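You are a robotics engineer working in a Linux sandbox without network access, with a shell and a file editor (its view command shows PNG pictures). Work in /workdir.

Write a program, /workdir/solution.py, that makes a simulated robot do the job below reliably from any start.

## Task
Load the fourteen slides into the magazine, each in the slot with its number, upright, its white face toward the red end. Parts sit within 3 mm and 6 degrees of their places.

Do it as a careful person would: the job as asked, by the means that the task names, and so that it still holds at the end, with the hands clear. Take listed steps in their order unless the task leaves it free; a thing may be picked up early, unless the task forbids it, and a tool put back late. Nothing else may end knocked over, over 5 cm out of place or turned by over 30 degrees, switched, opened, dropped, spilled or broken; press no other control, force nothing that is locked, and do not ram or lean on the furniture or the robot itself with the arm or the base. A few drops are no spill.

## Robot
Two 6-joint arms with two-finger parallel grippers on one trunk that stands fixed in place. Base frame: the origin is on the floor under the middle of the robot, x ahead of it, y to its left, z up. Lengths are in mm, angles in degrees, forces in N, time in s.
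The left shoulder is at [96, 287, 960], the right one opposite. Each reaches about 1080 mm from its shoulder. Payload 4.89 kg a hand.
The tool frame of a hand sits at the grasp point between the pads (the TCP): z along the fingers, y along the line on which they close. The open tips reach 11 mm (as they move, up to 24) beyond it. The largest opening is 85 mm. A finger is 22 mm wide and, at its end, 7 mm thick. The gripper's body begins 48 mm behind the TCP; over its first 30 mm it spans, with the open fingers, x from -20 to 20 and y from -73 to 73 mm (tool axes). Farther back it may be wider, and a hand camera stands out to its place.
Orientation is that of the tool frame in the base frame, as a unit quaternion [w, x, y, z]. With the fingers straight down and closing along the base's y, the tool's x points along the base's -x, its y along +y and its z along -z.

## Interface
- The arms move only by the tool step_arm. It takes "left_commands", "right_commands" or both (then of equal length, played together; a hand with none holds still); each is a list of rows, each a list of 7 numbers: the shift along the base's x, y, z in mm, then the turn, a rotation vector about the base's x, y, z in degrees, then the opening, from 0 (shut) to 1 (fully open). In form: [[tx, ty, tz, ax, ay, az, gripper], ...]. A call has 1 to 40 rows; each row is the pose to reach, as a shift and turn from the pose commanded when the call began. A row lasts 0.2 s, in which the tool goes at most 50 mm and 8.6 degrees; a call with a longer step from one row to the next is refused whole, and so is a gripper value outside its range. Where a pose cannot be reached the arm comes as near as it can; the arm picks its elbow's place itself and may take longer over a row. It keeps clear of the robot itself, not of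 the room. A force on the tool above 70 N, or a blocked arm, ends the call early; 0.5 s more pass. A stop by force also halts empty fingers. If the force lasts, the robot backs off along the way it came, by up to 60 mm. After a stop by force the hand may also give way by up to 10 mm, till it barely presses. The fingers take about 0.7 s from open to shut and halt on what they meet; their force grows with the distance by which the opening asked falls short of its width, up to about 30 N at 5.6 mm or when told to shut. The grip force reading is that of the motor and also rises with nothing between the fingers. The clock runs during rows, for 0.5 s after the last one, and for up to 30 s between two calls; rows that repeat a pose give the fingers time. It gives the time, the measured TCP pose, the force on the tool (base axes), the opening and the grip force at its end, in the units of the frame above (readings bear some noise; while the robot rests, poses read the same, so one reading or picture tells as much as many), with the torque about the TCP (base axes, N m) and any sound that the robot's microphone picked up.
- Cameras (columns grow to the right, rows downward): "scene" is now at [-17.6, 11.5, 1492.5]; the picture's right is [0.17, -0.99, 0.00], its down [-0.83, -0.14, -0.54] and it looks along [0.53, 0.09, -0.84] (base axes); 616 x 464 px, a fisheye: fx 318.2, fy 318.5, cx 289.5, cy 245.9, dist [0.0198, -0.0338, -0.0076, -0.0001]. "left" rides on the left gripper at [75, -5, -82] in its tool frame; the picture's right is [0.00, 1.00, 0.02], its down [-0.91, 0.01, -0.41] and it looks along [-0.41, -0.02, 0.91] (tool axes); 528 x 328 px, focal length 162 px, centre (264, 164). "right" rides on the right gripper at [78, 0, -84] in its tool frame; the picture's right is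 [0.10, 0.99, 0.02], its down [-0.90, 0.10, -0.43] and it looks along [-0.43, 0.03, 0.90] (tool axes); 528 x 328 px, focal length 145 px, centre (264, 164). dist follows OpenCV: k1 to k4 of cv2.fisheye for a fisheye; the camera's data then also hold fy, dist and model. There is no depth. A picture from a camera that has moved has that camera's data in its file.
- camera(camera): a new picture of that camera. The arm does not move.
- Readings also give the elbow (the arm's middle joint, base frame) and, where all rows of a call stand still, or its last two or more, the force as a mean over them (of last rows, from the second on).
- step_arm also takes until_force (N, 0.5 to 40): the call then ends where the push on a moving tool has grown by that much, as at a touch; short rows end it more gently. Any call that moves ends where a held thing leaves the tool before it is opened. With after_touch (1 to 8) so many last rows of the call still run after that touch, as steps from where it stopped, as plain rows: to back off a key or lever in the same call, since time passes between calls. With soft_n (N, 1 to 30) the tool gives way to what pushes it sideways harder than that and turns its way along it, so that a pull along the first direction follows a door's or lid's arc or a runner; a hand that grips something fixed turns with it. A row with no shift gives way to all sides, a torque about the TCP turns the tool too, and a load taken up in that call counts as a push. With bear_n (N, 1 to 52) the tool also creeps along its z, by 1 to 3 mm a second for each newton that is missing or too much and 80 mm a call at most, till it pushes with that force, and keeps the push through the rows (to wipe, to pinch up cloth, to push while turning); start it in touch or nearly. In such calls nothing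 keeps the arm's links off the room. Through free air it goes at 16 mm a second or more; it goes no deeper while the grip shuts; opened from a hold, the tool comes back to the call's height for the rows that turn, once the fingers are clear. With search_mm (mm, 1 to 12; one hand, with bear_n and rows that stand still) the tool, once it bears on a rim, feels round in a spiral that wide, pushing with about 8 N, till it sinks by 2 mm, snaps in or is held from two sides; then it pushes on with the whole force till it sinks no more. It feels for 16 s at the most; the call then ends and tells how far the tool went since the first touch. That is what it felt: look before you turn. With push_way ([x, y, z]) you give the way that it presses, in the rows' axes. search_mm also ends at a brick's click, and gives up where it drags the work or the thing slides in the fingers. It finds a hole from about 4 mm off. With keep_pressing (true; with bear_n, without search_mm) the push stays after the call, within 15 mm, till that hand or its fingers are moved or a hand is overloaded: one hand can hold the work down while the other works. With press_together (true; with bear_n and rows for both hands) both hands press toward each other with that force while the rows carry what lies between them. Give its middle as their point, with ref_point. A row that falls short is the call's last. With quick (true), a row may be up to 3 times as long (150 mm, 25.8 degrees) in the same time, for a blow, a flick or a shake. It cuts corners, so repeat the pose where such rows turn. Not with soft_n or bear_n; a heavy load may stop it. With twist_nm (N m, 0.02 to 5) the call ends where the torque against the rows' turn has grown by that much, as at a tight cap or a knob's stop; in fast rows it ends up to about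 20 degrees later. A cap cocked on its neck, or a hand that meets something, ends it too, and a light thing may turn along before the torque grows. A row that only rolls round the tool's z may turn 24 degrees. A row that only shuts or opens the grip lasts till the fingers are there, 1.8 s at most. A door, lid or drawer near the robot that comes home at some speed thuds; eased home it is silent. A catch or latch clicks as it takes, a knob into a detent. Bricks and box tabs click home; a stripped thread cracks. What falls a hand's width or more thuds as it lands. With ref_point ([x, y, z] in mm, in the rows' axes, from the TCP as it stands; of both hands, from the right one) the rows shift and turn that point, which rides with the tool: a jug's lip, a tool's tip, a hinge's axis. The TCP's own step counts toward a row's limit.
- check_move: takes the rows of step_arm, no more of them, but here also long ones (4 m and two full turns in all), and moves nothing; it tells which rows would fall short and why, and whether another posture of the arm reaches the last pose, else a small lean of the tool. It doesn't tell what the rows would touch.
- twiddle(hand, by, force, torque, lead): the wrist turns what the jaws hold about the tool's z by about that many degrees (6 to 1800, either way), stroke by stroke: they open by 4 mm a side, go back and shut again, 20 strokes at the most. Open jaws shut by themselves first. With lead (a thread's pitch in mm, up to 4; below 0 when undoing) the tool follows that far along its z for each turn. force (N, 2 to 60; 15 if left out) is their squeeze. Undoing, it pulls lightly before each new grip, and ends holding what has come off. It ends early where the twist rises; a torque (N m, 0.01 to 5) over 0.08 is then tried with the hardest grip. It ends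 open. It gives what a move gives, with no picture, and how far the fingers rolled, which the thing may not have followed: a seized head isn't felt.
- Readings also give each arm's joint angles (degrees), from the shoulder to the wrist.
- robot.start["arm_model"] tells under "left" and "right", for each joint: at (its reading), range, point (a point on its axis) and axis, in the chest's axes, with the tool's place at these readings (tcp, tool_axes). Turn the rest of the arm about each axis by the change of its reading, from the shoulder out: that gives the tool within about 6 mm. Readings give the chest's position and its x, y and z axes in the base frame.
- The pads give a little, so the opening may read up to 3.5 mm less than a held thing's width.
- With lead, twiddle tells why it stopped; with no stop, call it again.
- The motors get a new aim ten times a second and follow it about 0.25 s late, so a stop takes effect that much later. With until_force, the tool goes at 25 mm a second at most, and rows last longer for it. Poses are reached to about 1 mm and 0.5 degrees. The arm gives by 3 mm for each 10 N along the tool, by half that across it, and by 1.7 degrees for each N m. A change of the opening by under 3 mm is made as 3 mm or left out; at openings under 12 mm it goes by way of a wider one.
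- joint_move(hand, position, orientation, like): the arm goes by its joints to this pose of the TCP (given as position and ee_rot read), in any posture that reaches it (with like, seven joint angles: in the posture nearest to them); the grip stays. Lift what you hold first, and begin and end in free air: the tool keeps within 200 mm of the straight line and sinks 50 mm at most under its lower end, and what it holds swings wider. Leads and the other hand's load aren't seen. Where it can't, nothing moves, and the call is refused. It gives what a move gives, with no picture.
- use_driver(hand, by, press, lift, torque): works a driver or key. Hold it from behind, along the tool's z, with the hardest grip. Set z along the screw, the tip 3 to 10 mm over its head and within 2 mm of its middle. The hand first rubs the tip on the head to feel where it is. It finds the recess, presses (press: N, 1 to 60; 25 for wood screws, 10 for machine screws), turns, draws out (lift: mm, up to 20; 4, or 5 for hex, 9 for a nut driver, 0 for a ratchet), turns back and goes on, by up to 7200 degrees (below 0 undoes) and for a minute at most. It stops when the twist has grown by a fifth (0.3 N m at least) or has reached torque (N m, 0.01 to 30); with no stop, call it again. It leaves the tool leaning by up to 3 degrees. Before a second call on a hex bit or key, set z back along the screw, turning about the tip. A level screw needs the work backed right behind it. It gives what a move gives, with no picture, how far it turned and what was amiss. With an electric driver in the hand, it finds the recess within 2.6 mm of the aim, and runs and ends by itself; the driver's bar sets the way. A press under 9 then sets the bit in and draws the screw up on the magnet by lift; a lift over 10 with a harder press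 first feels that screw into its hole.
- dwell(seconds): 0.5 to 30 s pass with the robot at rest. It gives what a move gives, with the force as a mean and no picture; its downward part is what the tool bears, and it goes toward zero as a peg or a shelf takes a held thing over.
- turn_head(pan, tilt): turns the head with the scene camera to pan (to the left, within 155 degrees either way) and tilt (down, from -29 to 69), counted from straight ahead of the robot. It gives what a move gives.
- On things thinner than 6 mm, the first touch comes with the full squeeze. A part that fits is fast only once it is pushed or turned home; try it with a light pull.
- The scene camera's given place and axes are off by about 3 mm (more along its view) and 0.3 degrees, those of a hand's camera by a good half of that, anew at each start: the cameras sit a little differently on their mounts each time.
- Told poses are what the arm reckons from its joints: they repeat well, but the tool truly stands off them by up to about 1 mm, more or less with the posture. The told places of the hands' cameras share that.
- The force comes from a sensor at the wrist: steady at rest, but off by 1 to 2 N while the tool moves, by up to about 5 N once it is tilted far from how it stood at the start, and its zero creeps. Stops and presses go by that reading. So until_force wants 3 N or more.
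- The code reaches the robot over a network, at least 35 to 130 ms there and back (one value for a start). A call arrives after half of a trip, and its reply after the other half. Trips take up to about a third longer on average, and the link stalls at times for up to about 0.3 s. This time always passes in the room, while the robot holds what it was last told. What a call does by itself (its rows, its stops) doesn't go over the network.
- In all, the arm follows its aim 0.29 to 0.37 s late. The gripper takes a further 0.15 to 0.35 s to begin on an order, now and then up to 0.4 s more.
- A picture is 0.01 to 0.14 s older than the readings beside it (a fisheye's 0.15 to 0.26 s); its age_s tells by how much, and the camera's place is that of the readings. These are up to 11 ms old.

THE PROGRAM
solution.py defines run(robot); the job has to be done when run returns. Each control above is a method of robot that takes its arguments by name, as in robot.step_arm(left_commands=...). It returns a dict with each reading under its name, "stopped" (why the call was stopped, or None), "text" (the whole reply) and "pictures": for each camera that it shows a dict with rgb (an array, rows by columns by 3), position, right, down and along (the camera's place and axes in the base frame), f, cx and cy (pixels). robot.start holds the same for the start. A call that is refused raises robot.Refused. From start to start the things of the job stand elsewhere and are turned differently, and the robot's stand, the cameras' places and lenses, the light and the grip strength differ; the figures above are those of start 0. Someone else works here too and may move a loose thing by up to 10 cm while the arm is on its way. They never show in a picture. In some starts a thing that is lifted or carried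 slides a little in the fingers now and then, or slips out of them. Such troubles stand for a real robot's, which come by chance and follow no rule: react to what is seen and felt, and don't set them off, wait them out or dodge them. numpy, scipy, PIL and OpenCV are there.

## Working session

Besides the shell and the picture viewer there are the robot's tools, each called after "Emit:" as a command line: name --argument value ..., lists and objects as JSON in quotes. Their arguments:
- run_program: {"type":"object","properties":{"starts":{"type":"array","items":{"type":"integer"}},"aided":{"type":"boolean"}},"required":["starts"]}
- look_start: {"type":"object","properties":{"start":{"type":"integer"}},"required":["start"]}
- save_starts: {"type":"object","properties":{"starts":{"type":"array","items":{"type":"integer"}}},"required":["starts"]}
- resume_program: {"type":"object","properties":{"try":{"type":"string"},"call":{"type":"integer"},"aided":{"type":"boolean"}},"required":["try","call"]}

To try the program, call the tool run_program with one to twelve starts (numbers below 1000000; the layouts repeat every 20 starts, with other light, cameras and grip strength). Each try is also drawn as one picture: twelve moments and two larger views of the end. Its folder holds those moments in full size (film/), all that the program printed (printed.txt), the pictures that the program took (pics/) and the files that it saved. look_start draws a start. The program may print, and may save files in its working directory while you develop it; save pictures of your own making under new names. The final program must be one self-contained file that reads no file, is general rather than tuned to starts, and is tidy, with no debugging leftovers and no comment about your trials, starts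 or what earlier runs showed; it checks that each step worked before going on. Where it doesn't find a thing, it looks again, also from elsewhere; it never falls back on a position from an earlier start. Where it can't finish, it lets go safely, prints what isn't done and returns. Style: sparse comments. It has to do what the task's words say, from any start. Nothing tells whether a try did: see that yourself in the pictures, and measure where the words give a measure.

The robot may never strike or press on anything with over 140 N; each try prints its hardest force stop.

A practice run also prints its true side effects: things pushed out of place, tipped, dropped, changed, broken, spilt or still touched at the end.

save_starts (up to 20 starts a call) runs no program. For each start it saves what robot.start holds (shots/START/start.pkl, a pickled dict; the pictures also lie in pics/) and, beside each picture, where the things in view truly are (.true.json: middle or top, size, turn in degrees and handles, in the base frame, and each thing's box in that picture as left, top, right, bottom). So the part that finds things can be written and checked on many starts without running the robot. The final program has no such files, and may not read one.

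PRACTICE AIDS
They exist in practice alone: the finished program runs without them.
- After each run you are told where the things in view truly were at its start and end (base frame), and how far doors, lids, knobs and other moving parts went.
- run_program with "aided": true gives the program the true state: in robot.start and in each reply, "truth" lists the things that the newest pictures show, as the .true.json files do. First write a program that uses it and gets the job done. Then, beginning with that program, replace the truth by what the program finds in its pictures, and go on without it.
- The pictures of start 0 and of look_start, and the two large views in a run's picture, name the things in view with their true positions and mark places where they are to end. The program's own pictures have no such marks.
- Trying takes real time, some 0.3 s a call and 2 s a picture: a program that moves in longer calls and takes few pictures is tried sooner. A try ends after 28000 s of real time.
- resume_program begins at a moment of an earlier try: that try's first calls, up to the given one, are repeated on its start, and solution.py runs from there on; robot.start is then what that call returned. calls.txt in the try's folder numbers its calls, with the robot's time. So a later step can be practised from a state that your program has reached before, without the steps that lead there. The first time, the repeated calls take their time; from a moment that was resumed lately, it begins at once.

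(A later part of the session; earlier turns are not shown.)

View /workdir/m1.png

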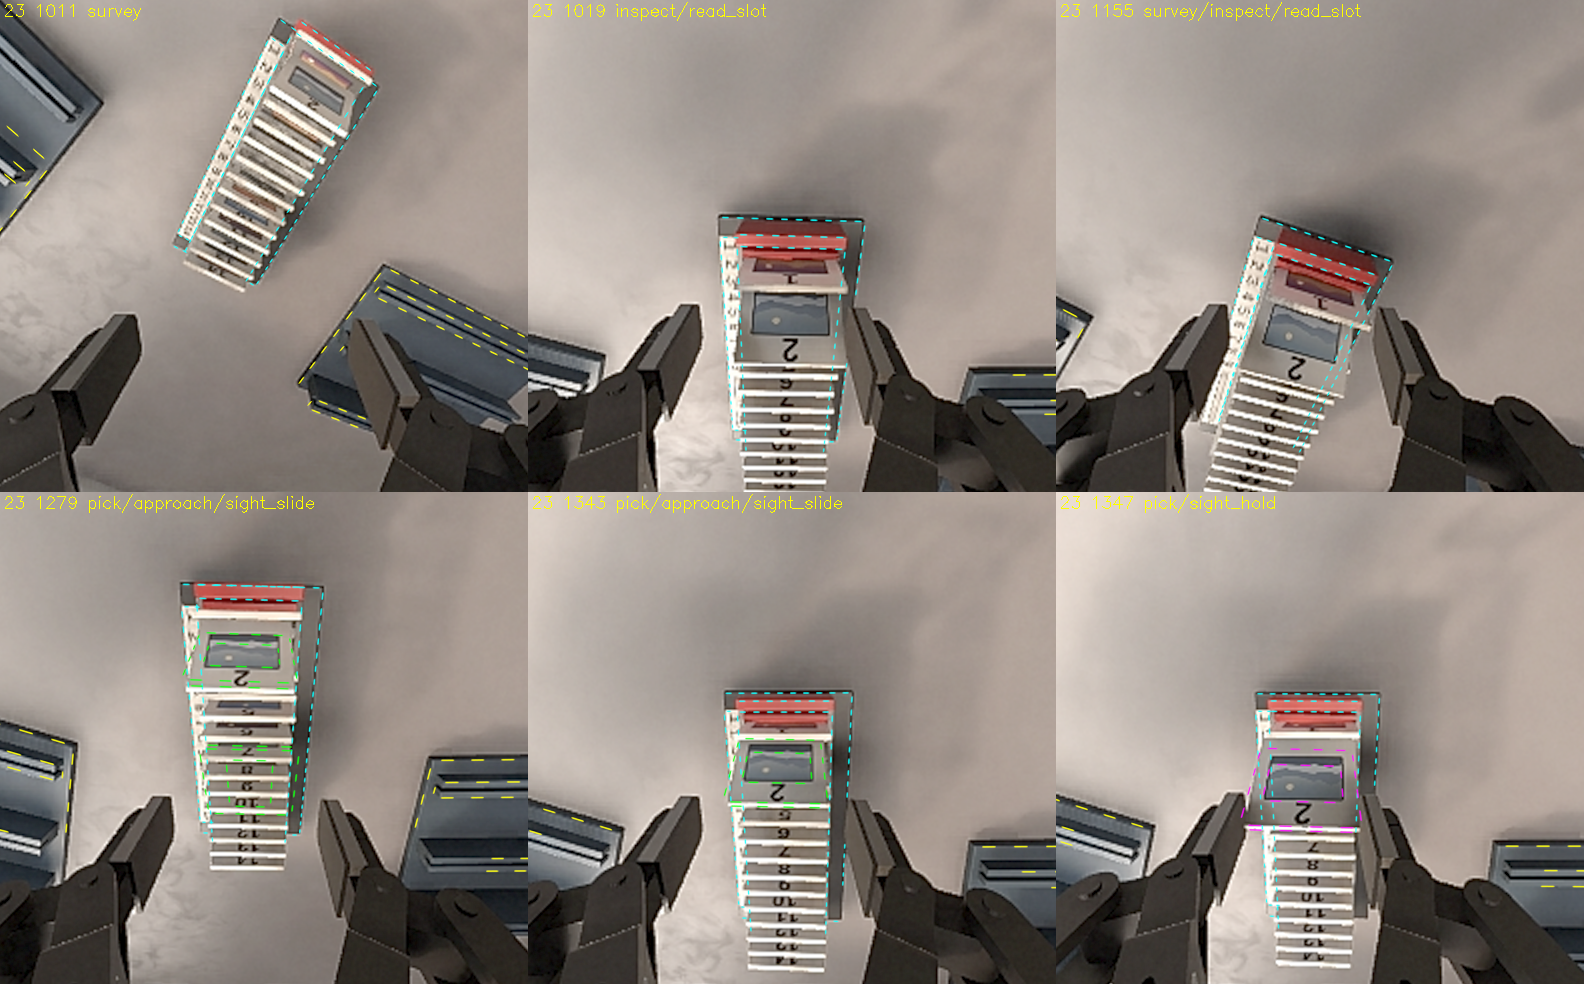

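```bash
cd /workdir && wc src/*.py && cat src/a_geom.py src/c_arm.py
```

```text
  182   954  6716 src/a_geom.py
  523  3347 27820 src/b_vision.py
  142   778  6840 src/c_arm.py
  295  2054 16351 src/d_plan.py
  405  1979 19282 src/e_job.py
 1547  9112 77009 total
"""Load fourteen numbered slides into their slots of the magazine.

Poses are 4x4 matrices in the base frame (mm, degrees). A box is the matrix that maps the cube [-1, 1]^3 onto it.
Slide frame: x out of the white face, y along its width, z from the top edge to the bottom edge.
Magazine and stand frames: on the table under the middle, z up, x away from the red end or up the steps.
Room frame: at the table's front right corner, z up, x along its right edge.
"""
from contextlib import contextmanager, suppress
from copy import copy
from functools import cached_property, partial
from itertools import product
from operator import itemgetter

import cv2
import numpy as np
from scipy.spatial.transform import Rotation

NUMBERS = range(1, 15)
SIDE, THICK = 50.0, 3.0
BAND = (1.5, 0.0, -18.5)
BAND_SPOTS = np.add(BAND, list(product([1], (-10, 0, 10), (-5, 0, 5))))
SLOT_PITCH, SLOT_FLOOR, WALL_TOP = 12.0, 11.0, 29.0
STEPS = np.array([0.0, 9.5, 22.0, 34.0])
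CEILING, STANDOFF = 100.0, 100.0
IN_PLACE = 0.72
TABLE_RANGE = (690.0, 790.0)
# Ways to look at a place: swing round it, distance before it, height over it.
STANCES = ((0, 165, 220), (15, 145, 175), (-20, 190, 210), (-10, 145, 175), (45, 165, 200), (-45, 165, 200))
GAZES = ((5, 46), (-15, 40), (25, 40), (5, 58))
FULL_OPENING, WIDE, NARROW, SQUEEZE = 85.0, 62.0, 56.0, 42.0
DOWN = np.diag([-1.0, 1.0, -1.0, 1.0])
FLIP = np.diag([-1.0, -1.0, 1.0, 1.0])
SYMMETRIES = np.array([np.eye(4), FLIP, DOWN, FLIP @ DOWN])
NOTHING = np.empty((0, 4, 4))


class Trouble(Exception):
    """A step did not work out."""


# ---------------------------------------------------------------- geometry

def shift(x=0.0, y=0.0, z=0.0):
    T = np.eye(4)
    T[:3, 3] = x, y, z
    return T


def turn(axes, degrees):
    T = np.eye(4)
    T[:3, :3] = Rotation.from_euler(axes, degrees, degrees=True).as_matrix()
    return T


def nudge(step):
    """Poses from shifts and rotation vectors, shape (..., 6)."""
    step = np.asarray(step, float)
    flat = step.reshape(-1, 6)
    T = np.tile(np.eye(4), (len(flat), 1, 1))
    T[:, :3, :3] = Rotation.from_rotvec(flat[:, 3:], degrees=True).as_matrix()
    T[:, :3, 3] = flat[:, :3]
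    return T.reshape(step.shape[:-1] + (4, 4))


def difference(A, B):
    """Shift and rotation vector, in base axes, that lead from A to B."""
    spin = Rotation.from_matrix(B[:3, :3] @ A[:3, :3].T).as_rotvec(degrees=True)
    return np.r_[B[:3, 3] - A[:3, 3], spin]


def advance(T, step):
    return shift(*T[:3, 3]) @ nudge(step) @ shift(*-T[:3, 3]) @ T


def apply(T, points):
    return np.asarray(points, float) @ T[:3, :3].T + T[:3, 3]


def inv(T):
    return np.linalg.inv(T)


def length(v):
    return np.linalg.norm(v, axis=-1)


def unit(v):
    return v / np.maximum(length(v), 1e-9)[..., None]


def distance(A, B):
    return length((A - B)[..., :3, 3])


def within(pose, place, radius):
    return length(pose[:2, 3] - place[:2]) < radius


def bearing(v):
    return np.degrees(np.arctan2(v[1], v[0]))


def angle(u, v):
    return np.degrees(np.arccos(np.clip(unit(np.asarray(u, float)) @ unit(np.asarray(v, float)), -1, 1)))


def boxes(*limits):
    return np.array([shift(*np.mean(box, 1)) @ np.diag([*np.ptp(box, axis=1) / 2, 1]) for box in limits])


def joined(groups):
    return np.concatenate([NOTHING, *groups])


def lowest(solids):
    return solids[..., 2, 3] - abs(solids[..., 2, :3]).sum(-1)


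def gap(first, second):
    """A lower bound of the distance between two sets of boxes; negative where they overlap."""
    a, b = np.broadcast_arrays(first[:, None, :3, :3].swapaxes(-1, -2), second[None, :, :3, :3].swapaxes(-1, -2))
    crossed = np.cross(unit(a)[..., :, None, :], unit(b)[..., None, :, :]).reshape(a.shape[:2] + (9, 3))
    axes = unit(np.concatenate([a, b, crossed + 1e-6], 2))
    apart = abs(axes @ (first[:, None, :3, 3:] - second[None, :, :3, 3:]))[..., 0]
    extent = abs(axes @ np.concatenate([a, b], 2).swapaxes(-1, -2)).sum(-1)
    return (apart - extent).max(-1).min()


def first_hit(eye, rays, solids):
    """At which multiple of each ray it enters a box."""
    hits = np.full(len(rays), np.inf)
    for inverse in inv(solids):
        start, pace = apply(inverse, eye)[:, None], 1 / (inverse[:3, :3] @ rays.T + 1e-12)
        near, far = (-start * pace - abs(pace)).max(0), (-start * pace + abs(pace)).min(0)
        hits = np.where(far > np.maximum(near, 0), np.minimum(hits, near), hits)
    return hits


def tip_reach(opening):
    """How far the fingertips stand beyond the TCP; they swing on 57 mm links."""
    return np.sqrt(57.15 ** 2 - (opening / 2 - 4.9) ** 2) - 32.0


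def finger_boxes(opening):
    """Pads (2), finger backs (2), linkages (2) and palm in the tool frame."""
    y, tip = opening / 2, tip_reach(opening)
    parts = (11, y, y + 7, tip - 40, tip), (8, y + 7, y + 12, tip - 40, tip - 8), (20, y - 8, y + 32, -85, tip - 40)
    return boxes(*[[(-x, x), (s * inner, s * outer), z] for x, inner, outer, *z in parts for s in (-1, 1)],
                 [(-20, 20), (-45, 45), (-85, -48)])


def gripper_boxes(opening):
    """The fingers, then body, wrist and camera."""
    return joined([finger_boxes(opening), boxes([(-39, 39), (-45, 45), (-142, -78)],
                                                [(-45, 45), (-45, 45), (-295, -142)],
                                                [(39, 100), (-25, 25), (-118, -72)])])


TIP = tip_reach(SIDE)
PADS = finger_boxes(SIDE)[:2]
SLIDE_BOX = boxes([(-THICK / 2, THICK / 2), (-SIDE / 2, SIDE / 2), (-SIDE / 2, SIDE / 2)])
WINDOW_BOX = boxes([(-2, 2), (-20, 20), (-14, 14)])
MAGAZINE_BOXES = boxes([(-96.5, 96.5), (-43.5, 43.5), (0, 7.8)],
                       [(-88, 88), (-28.8, 28.8), (0, 28.8)],
                       [(-85, 85), (-26, 26), (0, 32)],
                       [(-94.7, -88.6), (-28.7, 28.7), (0, 32.4)])
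MAGAZINE_CORE = boxes([(-94, 94), (-41, 41), (0, 6)],
                      *[[(x - 3, x + 3), (-28, 28), (0, 28)] for x in SLOT_PITCH * np.arange(-7, 8)])
MAGAZINE_SPACE = boxes([(-96.5, 96.5), (-43.5, 43.5), (WALL_TOP, CEILING)])
STAND_BOXES = boxes([(-85, 85), (-115, 115), (0, 9)],
                    *[[(x - 7, x + 7), (-115, 115), (9, top)] for x, top in ((-65, 20), (0, 32), (65, 44))])
STAND_CORE = boxes([(-83, 83), (-113, 113), (0, 7)],
                   *[[(x - 5, x + 5), (-113, 113), (0, top)] for x, top in ((0, 19), (65, 31))])
# Two walls and a shelf, by their lowest and highest corners.
ROOM = np.array([[(-900, 1230, 0), (900, 1500, 999)], [(720, -500, 0), (999, 1500, 999)],
                 [(-900, 1032, 610), (-217, 1500, 999)]])


def slot_pose(magazine, number):
    return magazine @ shift((number - 7.5) * SLOT_PITCH, 0, SLOT_FLOOR + SIDE / 2) @ DOWN


# ---------------------------------------------------------------- arms

class Arm:
    UPPER, FORE, OFFSET, WRIST, HAND, RADIUS = 425.0, 392.0, 134.0, 100.0, 242.0, 45.0

    def __init__(self, name, start):
        self.name = name
        self.side = 1 if name == "left" else -1
        self.base = np.add(start["arm_model"][name]["point"][0], start["chest position"])
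        self.home = shift(*self.base + (475, -self.side * 198, 350)) @ DOWN
        self.mount_error = np.eye(4)
        self.held = None
        self.read(start)
        self.aim = self.pose
        self.opening = min(self.width, FULL_OPENING)
        self.told_mount = inv(self.pose) @ View(start["pictures"][name]).pose

    def read(self, reply):
        w, x, y, z = reply[self.name + "_ee_rot"]
        self.pose = shift(*reply[self.name + "_position"])
        self.pose[:3, :3] = Rotation.from_quat([x, y, z, w]).as_matrix()
        self.width = reply[self.name + "_width"]
        self.force = np.array(reply[self.name + "_ft_force"])

    def posture(self, tool):
        """Heading and the wrist's pitch, roll and spin; the elbow's bend; the forearm's end."""
        wrist = apply(tool, [0, 0, -self.HAND])
        way = wrist - self.base
        heading = bearing(way) + self.side * np.degrees(np.arcsin(min(1, self.OFFSET / length(way[:2]))))
        local = turn("z", -heading) @ tool @ DOWN
        pitch, roll, spin = Rotation.from_matrix(local[:3, :3]).as_euler("YXZ", degrees=True)
        end = wrist + apply(turn("ZY", [heading, pitch]), [-self.WRIST, self.side * self.OFFSET, 0])
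        cosine = (length(end - self.base) ** 2 - self.UPPER ** 2 - self.FORE ** 2) / (2 * self.UPPER * self.FORE)
        return np.array([heading, pitch, roll, spin]), np.degrees(np.arccos(np.clip(cosine, -1, 1))), end

    def reaches(self, tool, table):
        (_, pitch, roll, spin), elbow, end = self.posture(tool)
        return (16 < elbow < 143 and -95 < pitch < 55 and abs(roll) < 54 and abs(spin) < 172
                and min(end[2], apply(tool, [0, 0, -self.HAND])[2]) > table + 150)

    def line(self, tool):
        """Points along the forearm, and at the wrist, the camera and the TCP."""
        (heading, *_), bend, end = self.posture(tool)
        rise = bearing(apply(shift(self.UPPER) @ turn("z", bend), [self.FORE, 0, 0]))
        elbow = self.base + apply(turn("ZYZ", [heading, -rise, -heading]), self.UPPER * unit(end - self.base))
        return np.r_[np.linspace(elbow, end, 25), apply(tool, [(0, 0, -self.HAND), (60, 0, -95), (0, 0, 0)])]

    def swung(self, tool, degrees):
        """The pose after the whole arm has turned inward."""
        return shift(*self.base) @ turn("z", -self.side * degrees) @ shift(*-self.base) @ tool

    def solids(self, tool):
        """Boxes round the gripper and the wrist's links."""
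        (heading, pitch, _, _), _, end = self.posture(tool)
        inward = -self.side * self.OFFSET
        links = boxes([(-45, 45), (self.side * 55, inward), (-45, 45)],
                      [(-58, self.WRIST), (inward - 45, inward + 45), (-45, 45)])
        return joined([tool @ gripper_boxes(self.width if self.held is not None else self.opening),
                       shift(*end) @ turn("ZY", [heading, pitch]) @ links])

    def glide(self, start, goal, speed):
        """Row poses along a straight line, turning the way that the wrist's range allows."""
        first, last = self.posture(start)[0], self.posture(goal)[0]
        count = max(1, int(np.ceil(length(goal[:3, 3] - start[:3, 3]) / speed)))
        while True:
            poses = []
            for t in np.linspace(0, 1, count + 1):
                heading, *wrist = first + t * (last - first)
                place = start[:3, 3] + t * (goal[:3, 3] - start[:3, 3])
                poses.append(shift(*place) @ turn("z", heading) @ turn("YXZ", wrist) @ DOWN)
            widest = max(length(difference(a, b)[3:]) for a, b in zip(poses, poses[1:]))
            if widest <= 8.2:
                return poses[1:]
            count = int(np.ceil(count * widest / 8.1))

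    def path(self, goals, speed):
        poses = [self.aim]
        for goal in goals:
            poses += self.glide(poses[-1], goal, speed)
        return poses[1:]

    def rows(self, poses):
        return [[*difference(self.aim, pose).tolist(), self.opening / FULL_OPENING] for pose in poses]


class Rig:
    """Moves the arms, takes pictures and checks each move's outcome."""

    def __init__(self, robot):
        self.robot = robot
        self.arms = [Arm(name, robot.start) for name in ("left", "right")]
        self.busy = self.arms[0]

    def other(self, arm):
        return self.arms[arm is self.arms[0]]

    def play(self, arm, poses, **options):
        """Runs an arm's row poses. Tells whether a touch ended them."""
        beside = self.other(arm).solids(self.other(arm).aim)
        gaps = [gap(arm.solids(pose), beside) for pose in (arm.aim, *poses)]
        if min(gaps) < min(-1.0, gaps[0] - 0.5):
            raise Trouble("the arms would meet")
        for first in range(0, len(poses), 40):
            part = poses[first:first + 40]
            try:
                reply = self.robot.step_arm(**{arm.name + "_commands": arm.rows(part)}, **options)
            except self.robot.Refused as refusal:
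                raise Trouble(f"a move was refused: {refusal}")
            for hand in self.arms:
                hand.read(reply)
            stopped, error = reply["stopped"] or "", difference(part[-1], arm.pose)
            arm.aim = arm.pose if stopped or length(error) > 8 else advance(part[-1], error / 2)
            for hand in self.arms:
                if hand.held is not None and (hand.width < SIDE - 4.5 or hand is arm and "left the tool" in stopped):
                    hand.held, self.busy = None, hand
                    raise Trouble(f"the slide slipped out of the {hand.name} hand")
            if "as was asked" in stopped:
                return True
            if stopped or length(error) > 8:
                raise Trouble(stopped or "the arm fell short of its goal")
        return False

    def move(self, arm, *goals, speed=45.0):
        self.play(arm, arm.path([*goals, goals[-1]], speed))

    def feel(self, arm, *goals):
        """Moves gently; tells whether something was touched on the way."""
        return self.play(arm, arm.path(goals, 5.0), until_force=5.0)

    def ease(self, arm, *goals):
        if self.feel(arm, *goals):
            raise Trouble(f"something is in the way of the {arm.name} hand")

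    def grip(self, arm, opening):
        arm.opening = opening
        self.move(arm, arm.aim)

    def look(self, arm):
        picture = self.robot.camera(camera=arm.name)["pictures"][arm.name]
        return View(picture, arm.mount_error).among(arm.pose @ finger_boxes(arm.width))
```

```bash
cd /workdir && head -c 29000 src/b_vision.py
```

```text
# ---------------------------------------------------------------- outlines

class Outline:
    """A thing's edges in short pieces, each with the normals of the two faces that meet there."""

    def __init__(self, solids, piece, edges):
        self.solids = solids
        pieces = []
        for start, end, faces in edges:
            cuts = np.linspace(start, end, int(np.ceil(length(end - start) / piece)) + 1)
            pieces += [((a + b) / 2, (b - a) * 0.4, faces) for a, b in zip(cuts, cuts[1:])]
        self.middles, self.halves, self.faces = map(np.array, zip(*pieces))
        self.ways = np.eye(3)[abs(self.halves).argmax(1)]


def box_edges(*limits):
    """The edges of a box; each face's normal is as long as that face is wide."""
    edges, sizes = [], np.ptp(limits, axis=1)
    for along, i, j in product(range(3), (0, 1), (0, 1)):
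        u, v = (along + 1) % 3, (along + 2) % 3
        ends, faces = np.zeros((2, 3)), np.zeros((2, 3))
        ends[:, along], ends[:, u], ends[:, v] = limits[along], limits[u][i], limits[v][j]
        faces[0, u], faces[1, v] = (2 * i - 1) * sizes[v], (2 * j - 1) * sizes[u]
        if sizes[along] > 10:
            edges.append((*ends, faces))
    return edges


def top_edges(sides, *limits):
    return [edge for edge in box_edges(*limits) if np.sign(edge[2].sum(0)).tolist() in [[*side, 1] for side in sides]]


def print_edges(normal, *limits):
    """The edges of a rectangle that is printed on a face."""
    return [(a, b, [normal, normal]) for a, b, faces in box_edges(*limits) if faces.sum(0) @ normal > 0]


LINE = Outline(NOTHING, 6, [(np.array([0, -15, 0]), np.array([0, 15, 0]), [(12, 0, 0)] * 2)])
SLIDE = Outline(SLIDE_BOX @ np.diag([0.9, 0.99, 0.99, 1]), 13,
                box_edges((-1.5, 1.5), (-25, 25), (-25, 25))
                + print_edges((12, 0, 0), (1.5, 1.5), (-18, 18), (-12, 12))
                + print_edges((-12, 0, 0), (-1.5, -1.5), (-18, 18), (-12, 12)))
MAGAZINE = Outline(MAGAZINE_BOXES, 9,
                   top_edges([(-1, 0), (1, 0), (0, 1)], (-96.7, 96.7), (-43.7, 43.7), (0, 8))
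                   + top_edges([(-1, 0), (1, 0)], (-94.9, -88.4), (-28.9, 28.9), (8, 32.6))
                   + top_edges([(0, -1), (0, 1)], (-88, 88), (-29, 29), (8, WALL_TOP))
                   + print_edges((0, 0, 10), (-84.4, 84.4), (-43.2, -30.3), (8.4, 8.4)))
STAND = Outline(STAND_BOXES @ np.diag([0.99, 0.99, 0.99, 1]), 25,
                [edge for box in STAND_BOXES
                 for edge in top_edges([(-1, 0), (1, 0), (0, -1), (0, 1)], *apply(box, [[-1] * 3, [1] * 3]).T)])


# ---------------------------------------------------------------- pictures

class View:
    """A picture with its camera."""

    def __init__(self, picture, mount_error=np.eye(4)):
        self.rgb = picture["rgb"].astype(np.float32)
        self.size = np.array(self.rgb.shape[1::-1])
        told = shift(*picture["position"])
        told[:3, :3] = Rotation.from_matrix(np.transpose([picture[k] for k in ("right", "down", "along")])).as_matrix()
        self.pose = told @ mount_error
        self.focal = np.array([picture["f"], picture.get("fy", picture["f"])])
        self.centre = np.array([picture["cx"], picture["cy"]]) - 0.5
        self.fisheye = picture.get("dist")
        self.depth = np.pad(np.full(self.size[::-1] - 6, np.inf), 3, constant_values=-np.inf)

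    @property
    def eye(self):
        return self.pose[:3, 3]

    def project(self, points):
        local = (points - self.eye) @ self.pose[:3, :3]
        flat = local[..., :2] / np.maximum(local[..., 2:], 1.0)
        if self.fisheye is not None:
            radius = length(flat)[..., None]
            flat = unit(flat) * np.arctan(radius) * np.polyval([*self.fisheye[::-1], 1], np.arctan(radius) ** 2)
        return self.centre + self.focal * flat

    def rays(self, pixels):
        flat = (pixels - self.centre) / self.focal
        return flat @ self.pose[:3, :2].T + self.pose[:3, 2]

    def colours(self, pixels):
        grid = pixels.reshape(len(pixels), -1, 2).astype(np.float32)
        colours = cv2.remap(self.rgb, grid, None, cv2.INTER_CUBIC, borderMode=cv2.BORDER_REPLICATE)
        return colours.reshape(pixels.shape[:-1] + (3,))

    def relative_to(self, frame):
        view = copy(self)
        view.pose = inv(frame) @ self.pose
        return view

    def among(self, solids):
        """This view, knowing that these boxes hide what lies behind them."""
        view = copy(self)
        view.depth = self.depth.copy()
        for box in solids:
            corners = self.project(apply(box, list(product((-1, 1), repeat=3))))
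            (left, top), (right, bottom) = np.clip([corners.min(0), corners.max(0) + 1], 0, self.size).astype(int)
            part = view.depth[top:bottom, left:right]
            rays = self.rays(np.mgrid[top:bottom, left:right][::-1].reshape(2, -1).T)
            np.minimum(part, first_hit(self.eye, rays, box[None]).reshape(part.shape), out=part)
        return view

    def beside(self, slides):
        """This view, blind where it shows the windows of these slides."""
        plain = self.among(joined(pose @ SLIDE_BOX for pose in slides))
        view = plain.among(joined(pose @ WINDOW_BOX for pose in slides))
        view.depth[view.depth < plain.depth] = -np.inf
        return view

    def shows(self, points):
        cells = np.clip(self.project(points) + 0.5, 0, self.size - 1).astype(int)
        return (points - self.eye) @ self.pose[:3, 2] < self.depth[cells[..., 1], cells[..., 0]] + 1.5

    def dazzled(self, pose):
        """Whether a slide in this pose is too bright for its window to show."""
        spots = apply(pose, np.mgrid[:1, -20:21:8, -20:21:8].reshape(3, -1).T)
        return (self.colours(self.project(spots)).mean(-1) > 215).mean() > 0.6

    @cached_property
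    def doubled(self):
        """The picture at twice its size, with its shadows lifted."""
        lifted = 16 * np.sqrt(cv2.GaussianBlur(self.rgb, (0, 0), 0.5))
        return cv2.resize(lifted, None, fx=2, fy=2, interpolation=cv2.INTER_CUBIC)

    @cached_property
    def edge_distances(self):
        """For each of twelve directions, the distance to the nearest edge running that way, in tenths of a pixel."""
        mixed = self.doubled @ np.float32([[0.33, 0.35, 0.2], [0.33, -0.35, 0.2], [0.33, 0, -0.4]])
        across, down = (cv2.Sobel(mixed, cv2.CV_32F, *order) for order in ((1, 0), (0, 1)))
        strongest = np.hypot(across, down).argmax(-1)[..., None]
        across, down = (np.take_along_axis(slope, strongest, -1)[..., 0] for slope in (across, down))
        floor = max(9.0, 3.2 * np.median(np.hypot(across, down)))
        edges = cv2.Canny(np.int16(8 * across), np.int16(8 * down), 6 * floor, 10 * floor, L2gradient=True) > 0
        way = np.arctan2(across, -down)
        maps = [cv2.distanceTransform(np.uint8(~edges | (abs(np.sin(way - k * np.pi / 12)) > 0.3)), cv2.DIST_L2, 3)
                for k in range(12)]
        return np.uint8(np.minimum(maps, 50) * 5)

    def agreement(self, outline, poses, tolerance):
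        """For many poses: the outline's length that lies on edges, and its whole length, by the thing's axes."""
        axes = poses[:, :3, :3].swapaxes(1, 2)
        middles = outline.middles @ axes + poses[:, None, :3, 3]
        pixels = self.project(middles)
        runs = self.project(middles + outline.halves @ axes) - pixels
        toward = unit((axes @ (self.eye - poses[:, :3, 3])[..., None])[..., 0])
        facing = np.maximum(toward @ outline.faces[:, 0].T, toward @ outline.faces[:, 1].T) > 1.5
        shown = self.shows(middles)
        weights = np.minimum(length(runs), 6) * facing * np.where(shown, 1, 0.3)
        cells = np.clip(2 * pixels + 1, 0, 2 * self.size - 1).astype(int)
        ways = np.round(np.arctan2(runs[..., 1], runs[..., 0]) * 12 / np.pi).astype(int) % 12
        misses = self.edge_distances[ways, cells[..., 1], cells[..., 0]] / (10 * tolerance)
        matched = np.where(shown, 1 / (1 + misses ** 4), 0.5)
        return np.array([weights * matched @ outline.ways, weights @ outline.ways])

    def sight(self, outline, pose, reach):
        """The outline's visible pieces; for each, the nearest edge point, its normal and whether there is one."""
        middles, halves = apply(pose, outline.middles), outline.halves @ pose[:3, :3].T
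        toward = apply(inv(pose), self.eye) - outline.middles
        widths = (outline.faces @ toward[..., None])[..., 0] * self.focal[0] / length(toward)[:, None] ** 2
        first, last = self.project(middles - halves), self.project(middles + halves)
        seen = (widths.max(1) > 1) & self.shows(middles - halves) & self.shows(middles + halves)
        seen &= (length(last - first) > 2) & (first_hit(self.eye, middles - self.eye, pose @ outline.solids) > 1)
        if not seen.any():
            return seen, np.empty((0, 2)), np.empty((0, 2)), np.empty(0, bool)
        normals = unit(last - first)[seen] @ [[0, 1], [-1, 0]]
        offsets = np.arange(-reach - 1, reach + 1.01, 0.25)
        lines = np.linspace(first[seen], last[seen], 8, axis=1)
        profiles = self.colours(lines[:, :, None] + normals[:, None, None] * offsets[:, None]).mean(1)
        slopes = length(profiles[:, 6:] - profiles[:, :-6]) / np.sqrt(profiles.mean((1, 2)) + 10)[:, None]
        before, peaks, after = slopes[:, :-2], slopes[:, 1:-1], slopes[:, 2:]
        places = offsets[4:-4] + 0.125 * (before - after) / np.minimum(before - 2 * peaks + after, -1e-6)
        merits = np.sqrt(peaks) * (peaks >= before) * (peaks > after) * (peaks > 0.7)
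        best = (merits * np.exp(-(offsets[4:-4] / reach) ** 2)).argmax(1)
        found = self.project(middles[seen]) + normals * places[np.arange(len(best)), best, None]
        return seen, found, normals, merits.max(1) > 0


# ---------------------------------------------------------------- fitting

def balance(matched, shown):
    """The share of an outline that was found; edges along each axis have to agree."""
    shares = (matched + 0.5) / (shown + 2)
    weights = np.sqrt(shown) + 1e-9
    return np.exp((weights * np.log(shares)).sum(-1) / weights.sum(-1))


def score(outline, views, poses, tolerance):
    parts = np.array_split(poses, 1 + len(poses) * len(outline.middles) // 100000)
    return np.concatenate([balance(*sum(view.agreement(outline, part, tolerance) for view in views)) for part in parts])


def polish(rate, pose, spread, tolerances=(3.0, 2.2, 1.6, 1.2, 1.0), count=150):
    """A narrowing random search round a pose."""
    random = np.random.default_rng(0)
    for k, tolerance in enumerate(tolerances):
        steps = random.normal(size=(count, 6)) * spread * 0.6 ** k
        steps[0] = 0
        scores = rate(advance(pose, steps), tolerance)
        pose = advance(pose, steps[scores.argmax()])
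    return scores.max(), pose


def adjust(outline, views, sights, placings, state, reach):
    """A robust least-squares step. placings maps a state to the thing's pose as each view shows it."""
    def misses(values):
        return np.concatenate([((view.project(apply(pose, outline.middles[seen])) - found) * normals).sum(1)
                               for view, pose, (seen, found, normals, _) in zip(views, placings(values), sights)])

    trust, first = np.concatenate([sight[3] for sight in sights]), misses(state)
    prior, change = np.eye(len(state)), np.zeros(len(state))
    slopes = np.array([(misses(state + 0.01 * step) - first) / 0.01 for step in prior])
    for scale in np.linspace(reach, reach / 3, 6):
        weighted = slopes * 3 * trust / (1 + ((first + change @ slopes) / scale) ** 2) ** 2
        change = -np.linalg.solve(weighted @ slopes.T + prior, weighted @ first + state)
    ways = np.concatenate([outline.ways[sight[0]] for sight in sights])
    return balance(trust / (1 + (misses(state + change) / 1.3) ** 4) @ ways, ways.sum(0)), state + change


def fit(outline, pose, views, slack):
    """Lays an outline on the edges near it. Gives the share of it that was found, and its pose."""
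    state = np.zeros(6)
    for reach in (2.5, 1.75, 1.5):
        sights = [view.sight(outline, advance(pose, state * slack), reach) for view in views]
        share, state = adjust(outline, views, sights, lambda s: [advance(pose, s * slack)] * len(views), state, reach)
    return share, advance(pose, state * slack)


def track(outline, pose, views, slack):
    """Finds a thing that is off by about the slack, given for each of the six coordinates."""
    rough = polish(partial(score, outline, views), pose, slack, count=400)[1]
    starts = [pose] + [rough @ shift(x) for x in (0, -3, 3, -6, 6)]
    return max((fit(outline, start, views, slack) for start in starts), key=itemgetter(0))


def calibrate(magazine, views):
    """The magazine's pose and the camera's mounting error that explain all views together."""
    def unpack(values):
        return advance(magazine, values[:6] * (5, 5, 0.3, 0, 0, 3)), nudge(values[6:] * (2, 2, 3, 0.2, 0.2, 0.2))

    def placings(values):
        pose, mount = unpack(values)
        return [view.pose @ inv(view.pose @ mount) @ pose for view in views]

    poses = [track(MAGAZINE, magazine, [view], (4, 4, 2, 0, 0, 1))[1] for view in views]
    state = np.zeros(12)
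    for reach in (8.0, 2.0, 1.5, 1.5):
        sights = [view.sight(MAGAZINE, pose, min(reach, 2)) for view, pose in zip(views, poses)]
        share, state = adjust(MAGAZINE, views, sights, placings, state, reach)
        poses = placings(state)
    return share, *unpack(state)


# ---------------------------------------------------------------- finding

def best_apart(scores, poses, count, radius, degrees=180.0):
    """The best poses, leaving out those that are like a better one."""
    order, chosen = np.argsort(-scores), []
    while len(order) and len(chosen) < count:
        chosen.append(poses[order[0]])
        near = distance(poses[order], chosen[-1]) < radius
        alike = (poses[order, :3, :3] * chosen[-1][:3, :3]).sum(1).min(1) >= np.cos(np.radians(degrees)) - 1e-6
        order = order[~(near & alike)]
    return chosen


def redness(view, points):
    colours = view.colours(view.project(points)) / (np.median(view.rgb, axis=(0, 1)) + 1)
    return (colours[..., 0] - colours[..., 1:].max(-1)) / (colours[..., 0] + 0.5) * view.shows(points)


def table_grid(height, step):
    return np.mgrid[300:1150:step, -600:700:step, height:height + 0.5][..., 0].transpose(1, 2, 0)


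def find_stands(view, table):
    """Tries the stand's outline wherever the picture is full of edges."""
    grid = table_grid(table, 10)
    pixels = view.project(grid + (0, 0, 20))
    cells = np.clip(2 * pixels + 1, 0, 2 * view.size - 1).astype(int)
    busy = np.float32((view.edge_distances.min(0)[cells[..., 1], cells[..., 0]] < 25) & view.shows(grid))
    places = grid.reshape(-1, 3)[np.argsort(-cv2.blur(busy, (15, 15)).ravel())[:1500]]
    poses = nudge([(*place, 0, 0, yaw) for place in places for yaw in range(0, 360, 8)])
    rate = partial(score, STAND, [view])
    seeds = best_apart(rate(poses, 2.5), poses, 24, 30, 20)
    scores, poses = map(np.array, zip(*[polish(rate, seed, (6, 6, 0, 0, 0, 3)) for seed in seeds]))
    return best_apart(scores[scores > 0.55], poses[scores > 0.55], 2, 170)


def red_ended(view, table):
    """Poses of the magazine at every turn about the reddest spots."""
    turns = np.array([turn("z", yaw) @ shift(90, 0, -32) for yaw in range(0, 360, 3)])
    grid = table_grid(table + 32, 3)
    red = cv2.blur(redness(view, grid), (3, 3)).ravel()
    reddest = np.argsort(-red)[:2000]
    spots = best_apart(red[reddest], nudge(np.pad(grid.reshape(-1, 3)[reddest], [(0, 0), (0, 3)])), 80, 5)
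    return joined(spot @ turns for spot in spots)


def displaced(pose):
    """The poses to which a thing may have been pushed."""
    return advance(pose, np.mgrid[-120:121:6, -120:121:6, :1, :1, :1, -32:33:4].reshape(6, -1).T)


def find_magazine(view, poses, stands):
    """Tries the magazine's outline in these poses. Gives its score and pose."""
    for stand in stands:
        poses = poses[(abs(apply(inv(stand), poses[:, :3, 3])[:, :2]) > (110, 140)).any(1)]
    rate = partial(score, MAGAZINE, [view])
    seeds = best_apart(rate(poses, 3.0), poses, 10, 8, 20)
    return max((polish(rate, seed, (5, 5, 0, 0, 0, 2)) for seed in seeds), key=itemgetter(0), default=(0.0, None))


def right_way_round(magazine, views):
    """The empty magazine's pose, turned so that it begins with the redder end."""
    spots = [(-91.5, y, 32) for y in range(-20, 21, 5)]
    return max(magazine @ SYMMETRIES[:2], key=lambda pose: np.mean([redness(v, apply(pose, spots)) for v in views]))


def find_room(view, table):
    """The room's frame, from the table's front and right edges."""
    def contrast(line, frame):
        points = apply(frame, line)
        light = np.log(view.colours(view.project(points)).mean(-1).clip(0) + 10)
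        return (np.diff(light)[:, 0].clip(-0.5, 0.5) * view.shows(points).all(1)).sum()

    front = max((turn("z", yaw / 2) @ shift(x, 0, table) for yaw in range(-32, 33) for x in range(170, 480, 3)),
                key=partial(contrast, np.mgrid[-3:4:6, -450:451:10, :1].T[0]))
    return max((front @ shift(y=-y) for y in range(400, 660, 2)),
               key=partial(contrast, np.mgrid[10:600:10, -3:4:6, :1].T[0].swapaxes(0, 1)))


def straight_edges(views, table, centre, radius):
    """Lines of about a slide's size that the views agree on, as poses with y along them, and their lengths."""
    heights = table + np.mgrid[2:92:2.5, -10:11:10].reshape(2, -1).T @ [[1, 1], [1, -1]]
    found = []
    for view in views:
        lines = cv2.createLineSegmentDetector().detect(np.uint8(view.doubled.mean(-1).clip(0, 255)))[0]
        rays = view.rays(np.reshape([] if lines is None else lines, (-1, 2, 2)) / 2 - 0.25)
        rays = rays[(rays[..., 2] < -0.2).all(1)]
        ends = view.eye + rays[:, None] * ((heights - view.eye[2]) / rays[:, None, :, 2])[..., None]
        middles, runs = ends.mean(2), ends[:, :, 1] - ends[:, :, 0]
        likely = (length(runs) > 27) & (length(runs) < 57) & (length(middles[..., :2] - centre[:2]) < radius)
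        likely &= (heights > table - 3).all(1)
        poses = np.tile(np.eye(4), likely.shape + (1, 1))
        level = unit(np.cross((0, 0, 1), runs))
        poses[..., :3, :] = np.stack([np.cross(unit(runs), level), unit(runs), level, middles], axis=-1)
        scores = np.zeros(likely.shape)
        scores[likely] = score(LINE, views, poses[likely], 1.3)
        scores -= 0.01 * np.minimum(abs(length(runs) - 48), abs(length(runs) - 35))
        for line, ranking in enumerate(np.argsort(-scores)[:, :3]):
            found += [(poses[line, k], length(runs[line, k])) for k in ranking if scores[line, k] > 0.45]
    return found


def likeness(views, poses, credit=0.0):
    """How far each pose shows a plain frame round a coloured window. What is hidden counts with the credit."""
    frame = [(y, z) for y in (-21.5, 21.5) for z in (-18, -8, 0, 8, 18)] + list(product((-12, 12), (-18.5, 18.5)))
    spots = np.array(frame + list(product((-13, 0, 13), (-8, 0, 8))))
    border, window = np.split(np.arange(len(spots)), [len(frame)])
    agreed = shown = 0.0
    for view in views:
        slant = (poses[:, :3, 0] * unit(view.eye - poses[:, :3, 3])).sum(1, keepdims=True)
        middles = poses[:, :3, 3] + poses[:, :3, 0] * np.sign(slant) * THICK / 2
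        points = middles[:, None] + spots @ poses[:, :3, 1:3].swapaxes(1, 2)
        cells = np.clip(2 * view.project(points) + 1, 0, 2 * view.size - 1).astype(int)
        colours = np.log(view.doubled[cells[..., 1], cells[..., 0]].clip(0) + 30)
        visible = view.shows(points)
        ranked = np.sort(np.where(visible[..., None], colours, 9)[:, border], axis=1)
        colours -= ranked[np.arange(len(poses)), visible[:, border].sum(1) // 2, None]
        light = colours.mean(2)
        tint = length(colours - light[..., None])
        alike = 1 / (1 + ((light / 0.06) ** 2 + (tint / 0.05) ** 2) ** 2)
        weights = visible * np.clip(4 * abs(slant) - 0.6, 0, 1)
        cues = (alike, border), (1 - alike, window), (tint / 0.04, window)
        agreed += np.array([(weights * cue)[:, part].mean(1) for cue, part in cues])
        shown += np.array([weights[:, part].mean(1) for _, part in cues])
    hidden = np.maximum(0.45 * len(views) - shown, 0)
    return np.minimum((agreed + credit * hidden) / (shown + hidden), 1).prod(0)


def slide_rating(views, poses, tolerance, credit=0.0):
    return score(SLIDE, views, poses, tolerance) * np.sqrt(likeness(views, poses, credit))


def levelled(pose):
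    """The pose turned so that the axis nearest to the vertical is vertical."""
    axis = pose[:3, abs(pose[2, :3]).argmax()]
    plumb = (0, 0, np.sign(axis[2]))
    return advance(pose, [0, 0, 0, *unit(np.cross(axis, plumb)) * angle(axis, plumb)])


def refine_slide(pose, views, credit=0.0):
    """The slide's rating and exact pose. One that seems about upright or flat is taken to be so."""
    rate = partial(slide_rating, views, credit=credit)
    results = [(1.0, fit(SLIDE, pose, views, (2, 2, 2, 4, 4, 4))[1])]
    if abs(pose[2, :3]).max() > 0.93:
        start = polish(rate, levelled(pose), (2, 2, 2, 0, 0, 3), (1.5, 1.2, 1.0), 80)[1]
        results.append((1.12, fit(SLIDE, start, views, (2, 2, 2, 0, 0, 3))[1]))
    return max(((bonus * rate(pose[None], 1.0)[0], pose) for bonus, pose in results), key=itemgetter(0))


def find_slides(views, table, centre, radius, solids, proof_needed):
    """Slides in any pose near a place: each straight edge is tried as one of a slide's."""
    rolls = np.array([turn("y", roll) for roll in range(0, 360, 15)])
    poses = []
    for edge, size in straight_edges(views, table, centre, radius):
        spare = (SIDE - size) / 2
        poses += [edge @ rolls @ shift(0, along, SIDE / 2) @ turn("x", quarter)
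                  for along in ((0,) if spare < 3 else (-spare, spare)) for quarter in (0, 90)]
        if size < 40:
            poses.append(edge @ rolls @ shift(z=12))
    poses = joined(poses)
    poses = poses[lowest(poses @ SLIDE_BOX) > table - 6]
    for solid in solids:
        inner = np.array([(0, y, z, 1) for y in (-15, 0, 15) for z in (-11, 11)])
        poses = poses[(abs((inv(solid) @ poses @ inner.T)[:, :3]).max(1) > 1).all(1)]
    poses = poses[likeness(views, poses) > 0.28]
    rate = partial(slide_rating, views)
    seeds = best_apart(rate(poses, 2.0), poses, 90, 12, 35)
    polished = [polish(rate, seed, (2, 2, 2, 4, 4, 4), (2.0, 1.5, 1.2, 1.0), 80) for seed in seeds]
    polished.sort(key=itemgetter(0), reverse=True)
    found = []
    for _, pose in sorted((refine_slide(pose, views) for _, pose in polished[:36]), key=itemgetter(0), reverse=True):
        if any(distance(pose, other) < 8 or gap(pose @ SLIDE_BOX, other @ SLIDE_BOX) < -2 for other in found):
            continue
        if within(pose, centre, radius) and slide_rating(views, pose[None], 1.0)[0] > proof_needed(pose, found):
            found.append(pose)
            views = [view.beside([pose]) for view in views]
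    return found


def find_hold(hold, views):
    """The rating and pose of a held slide, which may have slid, swung or twisted between the pads."""
    x, z, swing, twist = np.c_[np.mgrid[-6:7:2, -5:9, -60:61:2, :1].reshape(4, -1),
                               np.mgrid[-4:5:2, -4:5, -10:11:2, -15:16:3].reshape(4, -1)]
    twisted = advance(hold, np.outer(twist, [0, 0, 0, *unit(np.cross(hold[:3, 0], (0, 1, 0)))]))
    guesses = shift(z=TIP - 4) @ nudge(np.transpose([x, 0 * x, z, 0 * x, swing, 0 * x])) @ shift(z=4 - TIP) @ twisted
    guesses = joined([guesses, guesses @ turn("x", 90)])
    odds = np.exp(-0.06 * abs(x) - 0.02 * abs(z) - 0.05 * np.sqrt(np.hypot(swing, twist).clip(0, 9)))
    best = guesses[(slide_rating(views, guesses, 1.0) * np.r_[odds, 0.9 * odds]).argmax()]
    hold = fit(SLIDE, best, views, (0.6, 0.4, 0.7, 0.7, 1, 0.7))[1]
    return slide_rating(views, hold[None], 1.0)[0], hold


# ---------------------------------------------------------------- reading

# The digits 0 to 9 as bitmaps of 16 by 20 cells of half a millimetre.
FONT = (
    "03c00ff01ff83c383838383c381c781c781c781c781c781c781c381c383c38383c381ff00fe007c0",
    "01c007c00fc03fc031c001c001c001c001c001c001c001c001c001c001c001c001c03ffe3ffe3ffc",
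    "07e01ff83ff83c3c781c101c001c003c007800f801f003e007800f001e003c003c007ffc7ffe7ffc",
    "07c01ff03ff87878703800380038003800f003e003e000f80038003c001c703c783c3ff83ff00fc0",
    "007000f801f801f803f8073806380e380c381838383830387038fffefffe7ffe0038003800380030",
    "3ffc3ffc3ff838003800380078007bf07ff87ffc783c001c001e001e001e783c787c3ff83ff00fe0",
    "03e00ff00ff81c3c3c103800380038c03bf83ff83c3c381c381c381c381c381c1c3c1ff80ff003c0",
    "3ffe3ffe3ffe001e001c003c0038007000f000e001e001c003c003c0078007800780078007800700",
    "07e01ff81ffc3c3c381c381c381c3c381ff80ff01ff83c3c381c781e781e381e381c3e7c1ff807e0",
    "03c00ff01ff83c3c381c781c781e781e381e3c3e1ffe1ffe079c001c001c081c3c381ff81ff007c0",
)


def number_image(number):
    image = np.zeros((24, 44), np.float32)
    for k, digit in enumerate(str(number)):
        glyph = np.unpackbits(np.frombuffer(bytes.fromhex(FONT[int(digit)]), np.uint8)).reshape(20, 16)
        left = 14 + 16 * (k - (len(str(number)) - 1) / 2)
        image += cv2.warpAffine(np.float32(glyph), np.float32([[1, 0, left], [0, 1, 2]]), (44, 24))
    return image


def pattern(images):
    """Images as unit vectors, rid of the smooth shading along their rows."""
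    shading = np.linalg.qr(np.vander(np.linspace(-1, 1, images.shape[-1]), 2))[0]
    return unit((images - images @ shading @ shading.T).reshape(-1, images.shape[-2] * images.shape[-1]))


def read_band(view, pose):
    """How well each number correlates with the band above the slide's window."""
    z, y = np.mgrid[-28.25:-8.5:0.25, -12.25:12.5:0.25]
    pixels = view.project(apply(pose, np.dstack([0 * y + THICK / 2, -y, z])))
    band = -view.colours(pixels).mean(2)
    cuts = pattern(np.lib.stride_tricks.sliding_window_view(band, (47, 87))[..., ::2, ::2])
    cell = [2 * length(np.diff(pixels, axis=axis)).mean() for axis in (1, 0)]
    prints = np.array([cv2.GaussianBlur(number_image(number), (0, 0), blur / cell[0], sigmaY=blur / cell[1],
                                        borderType=cv2.BORDER_CONSTANT) ** glare
                       for blur, glare, number in product((0.5, 0.7, 0.95, 1.25), (1, 2), NUMBERS)])
    return (cuts @ pattern(prints).T).reshape(-1, len(NUMBERS)).max(0)


def facing(eye, pose):
    """The cosine of the angle at which the white face is seen."""
    return unit(eye - apply(pose, BAND)) @ pose[:3, 0]


class Slide:
    """A slide's pose, the views that it rests on, and the evidence for each number."""

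    def __init__(self, pose, views):
        self.pose, self.views = pose, views
        self.evidence = np.zeros(len(NUMBERS))

    def read(self, view, pose):
        """Takes in what the view shows of the number. Gives the pose, turned to agree with the print."""
        for turned in [pose] if self.evidence.any() else pose @ SYMMETRIES:
            if facing(view.eye, turned) > 0.4 and view.shows(apply(turned, BAND_SPOTS)).all():
                match = read_band(view, turned)
                if match.max() > 0.8:
                    self.evidence -= np.log(1 - match.clip(0) ** 2)
                    return turned
        return pose

    def number(self, seated):
        """The number, once it stands out from all others."""
        merits = self.evidence - 0.7 * np.isin(NUMBERS, list(seated))
        second, first = np.argsort(merits)[-2:]
        return NUMBERS[first] if self.evidence.any() and merits[first] - merits[second] > 0.5 else None
```

```bash
cd /workdir && tail -c +29001 src/b_vision.py
```

```text
(no output)
```

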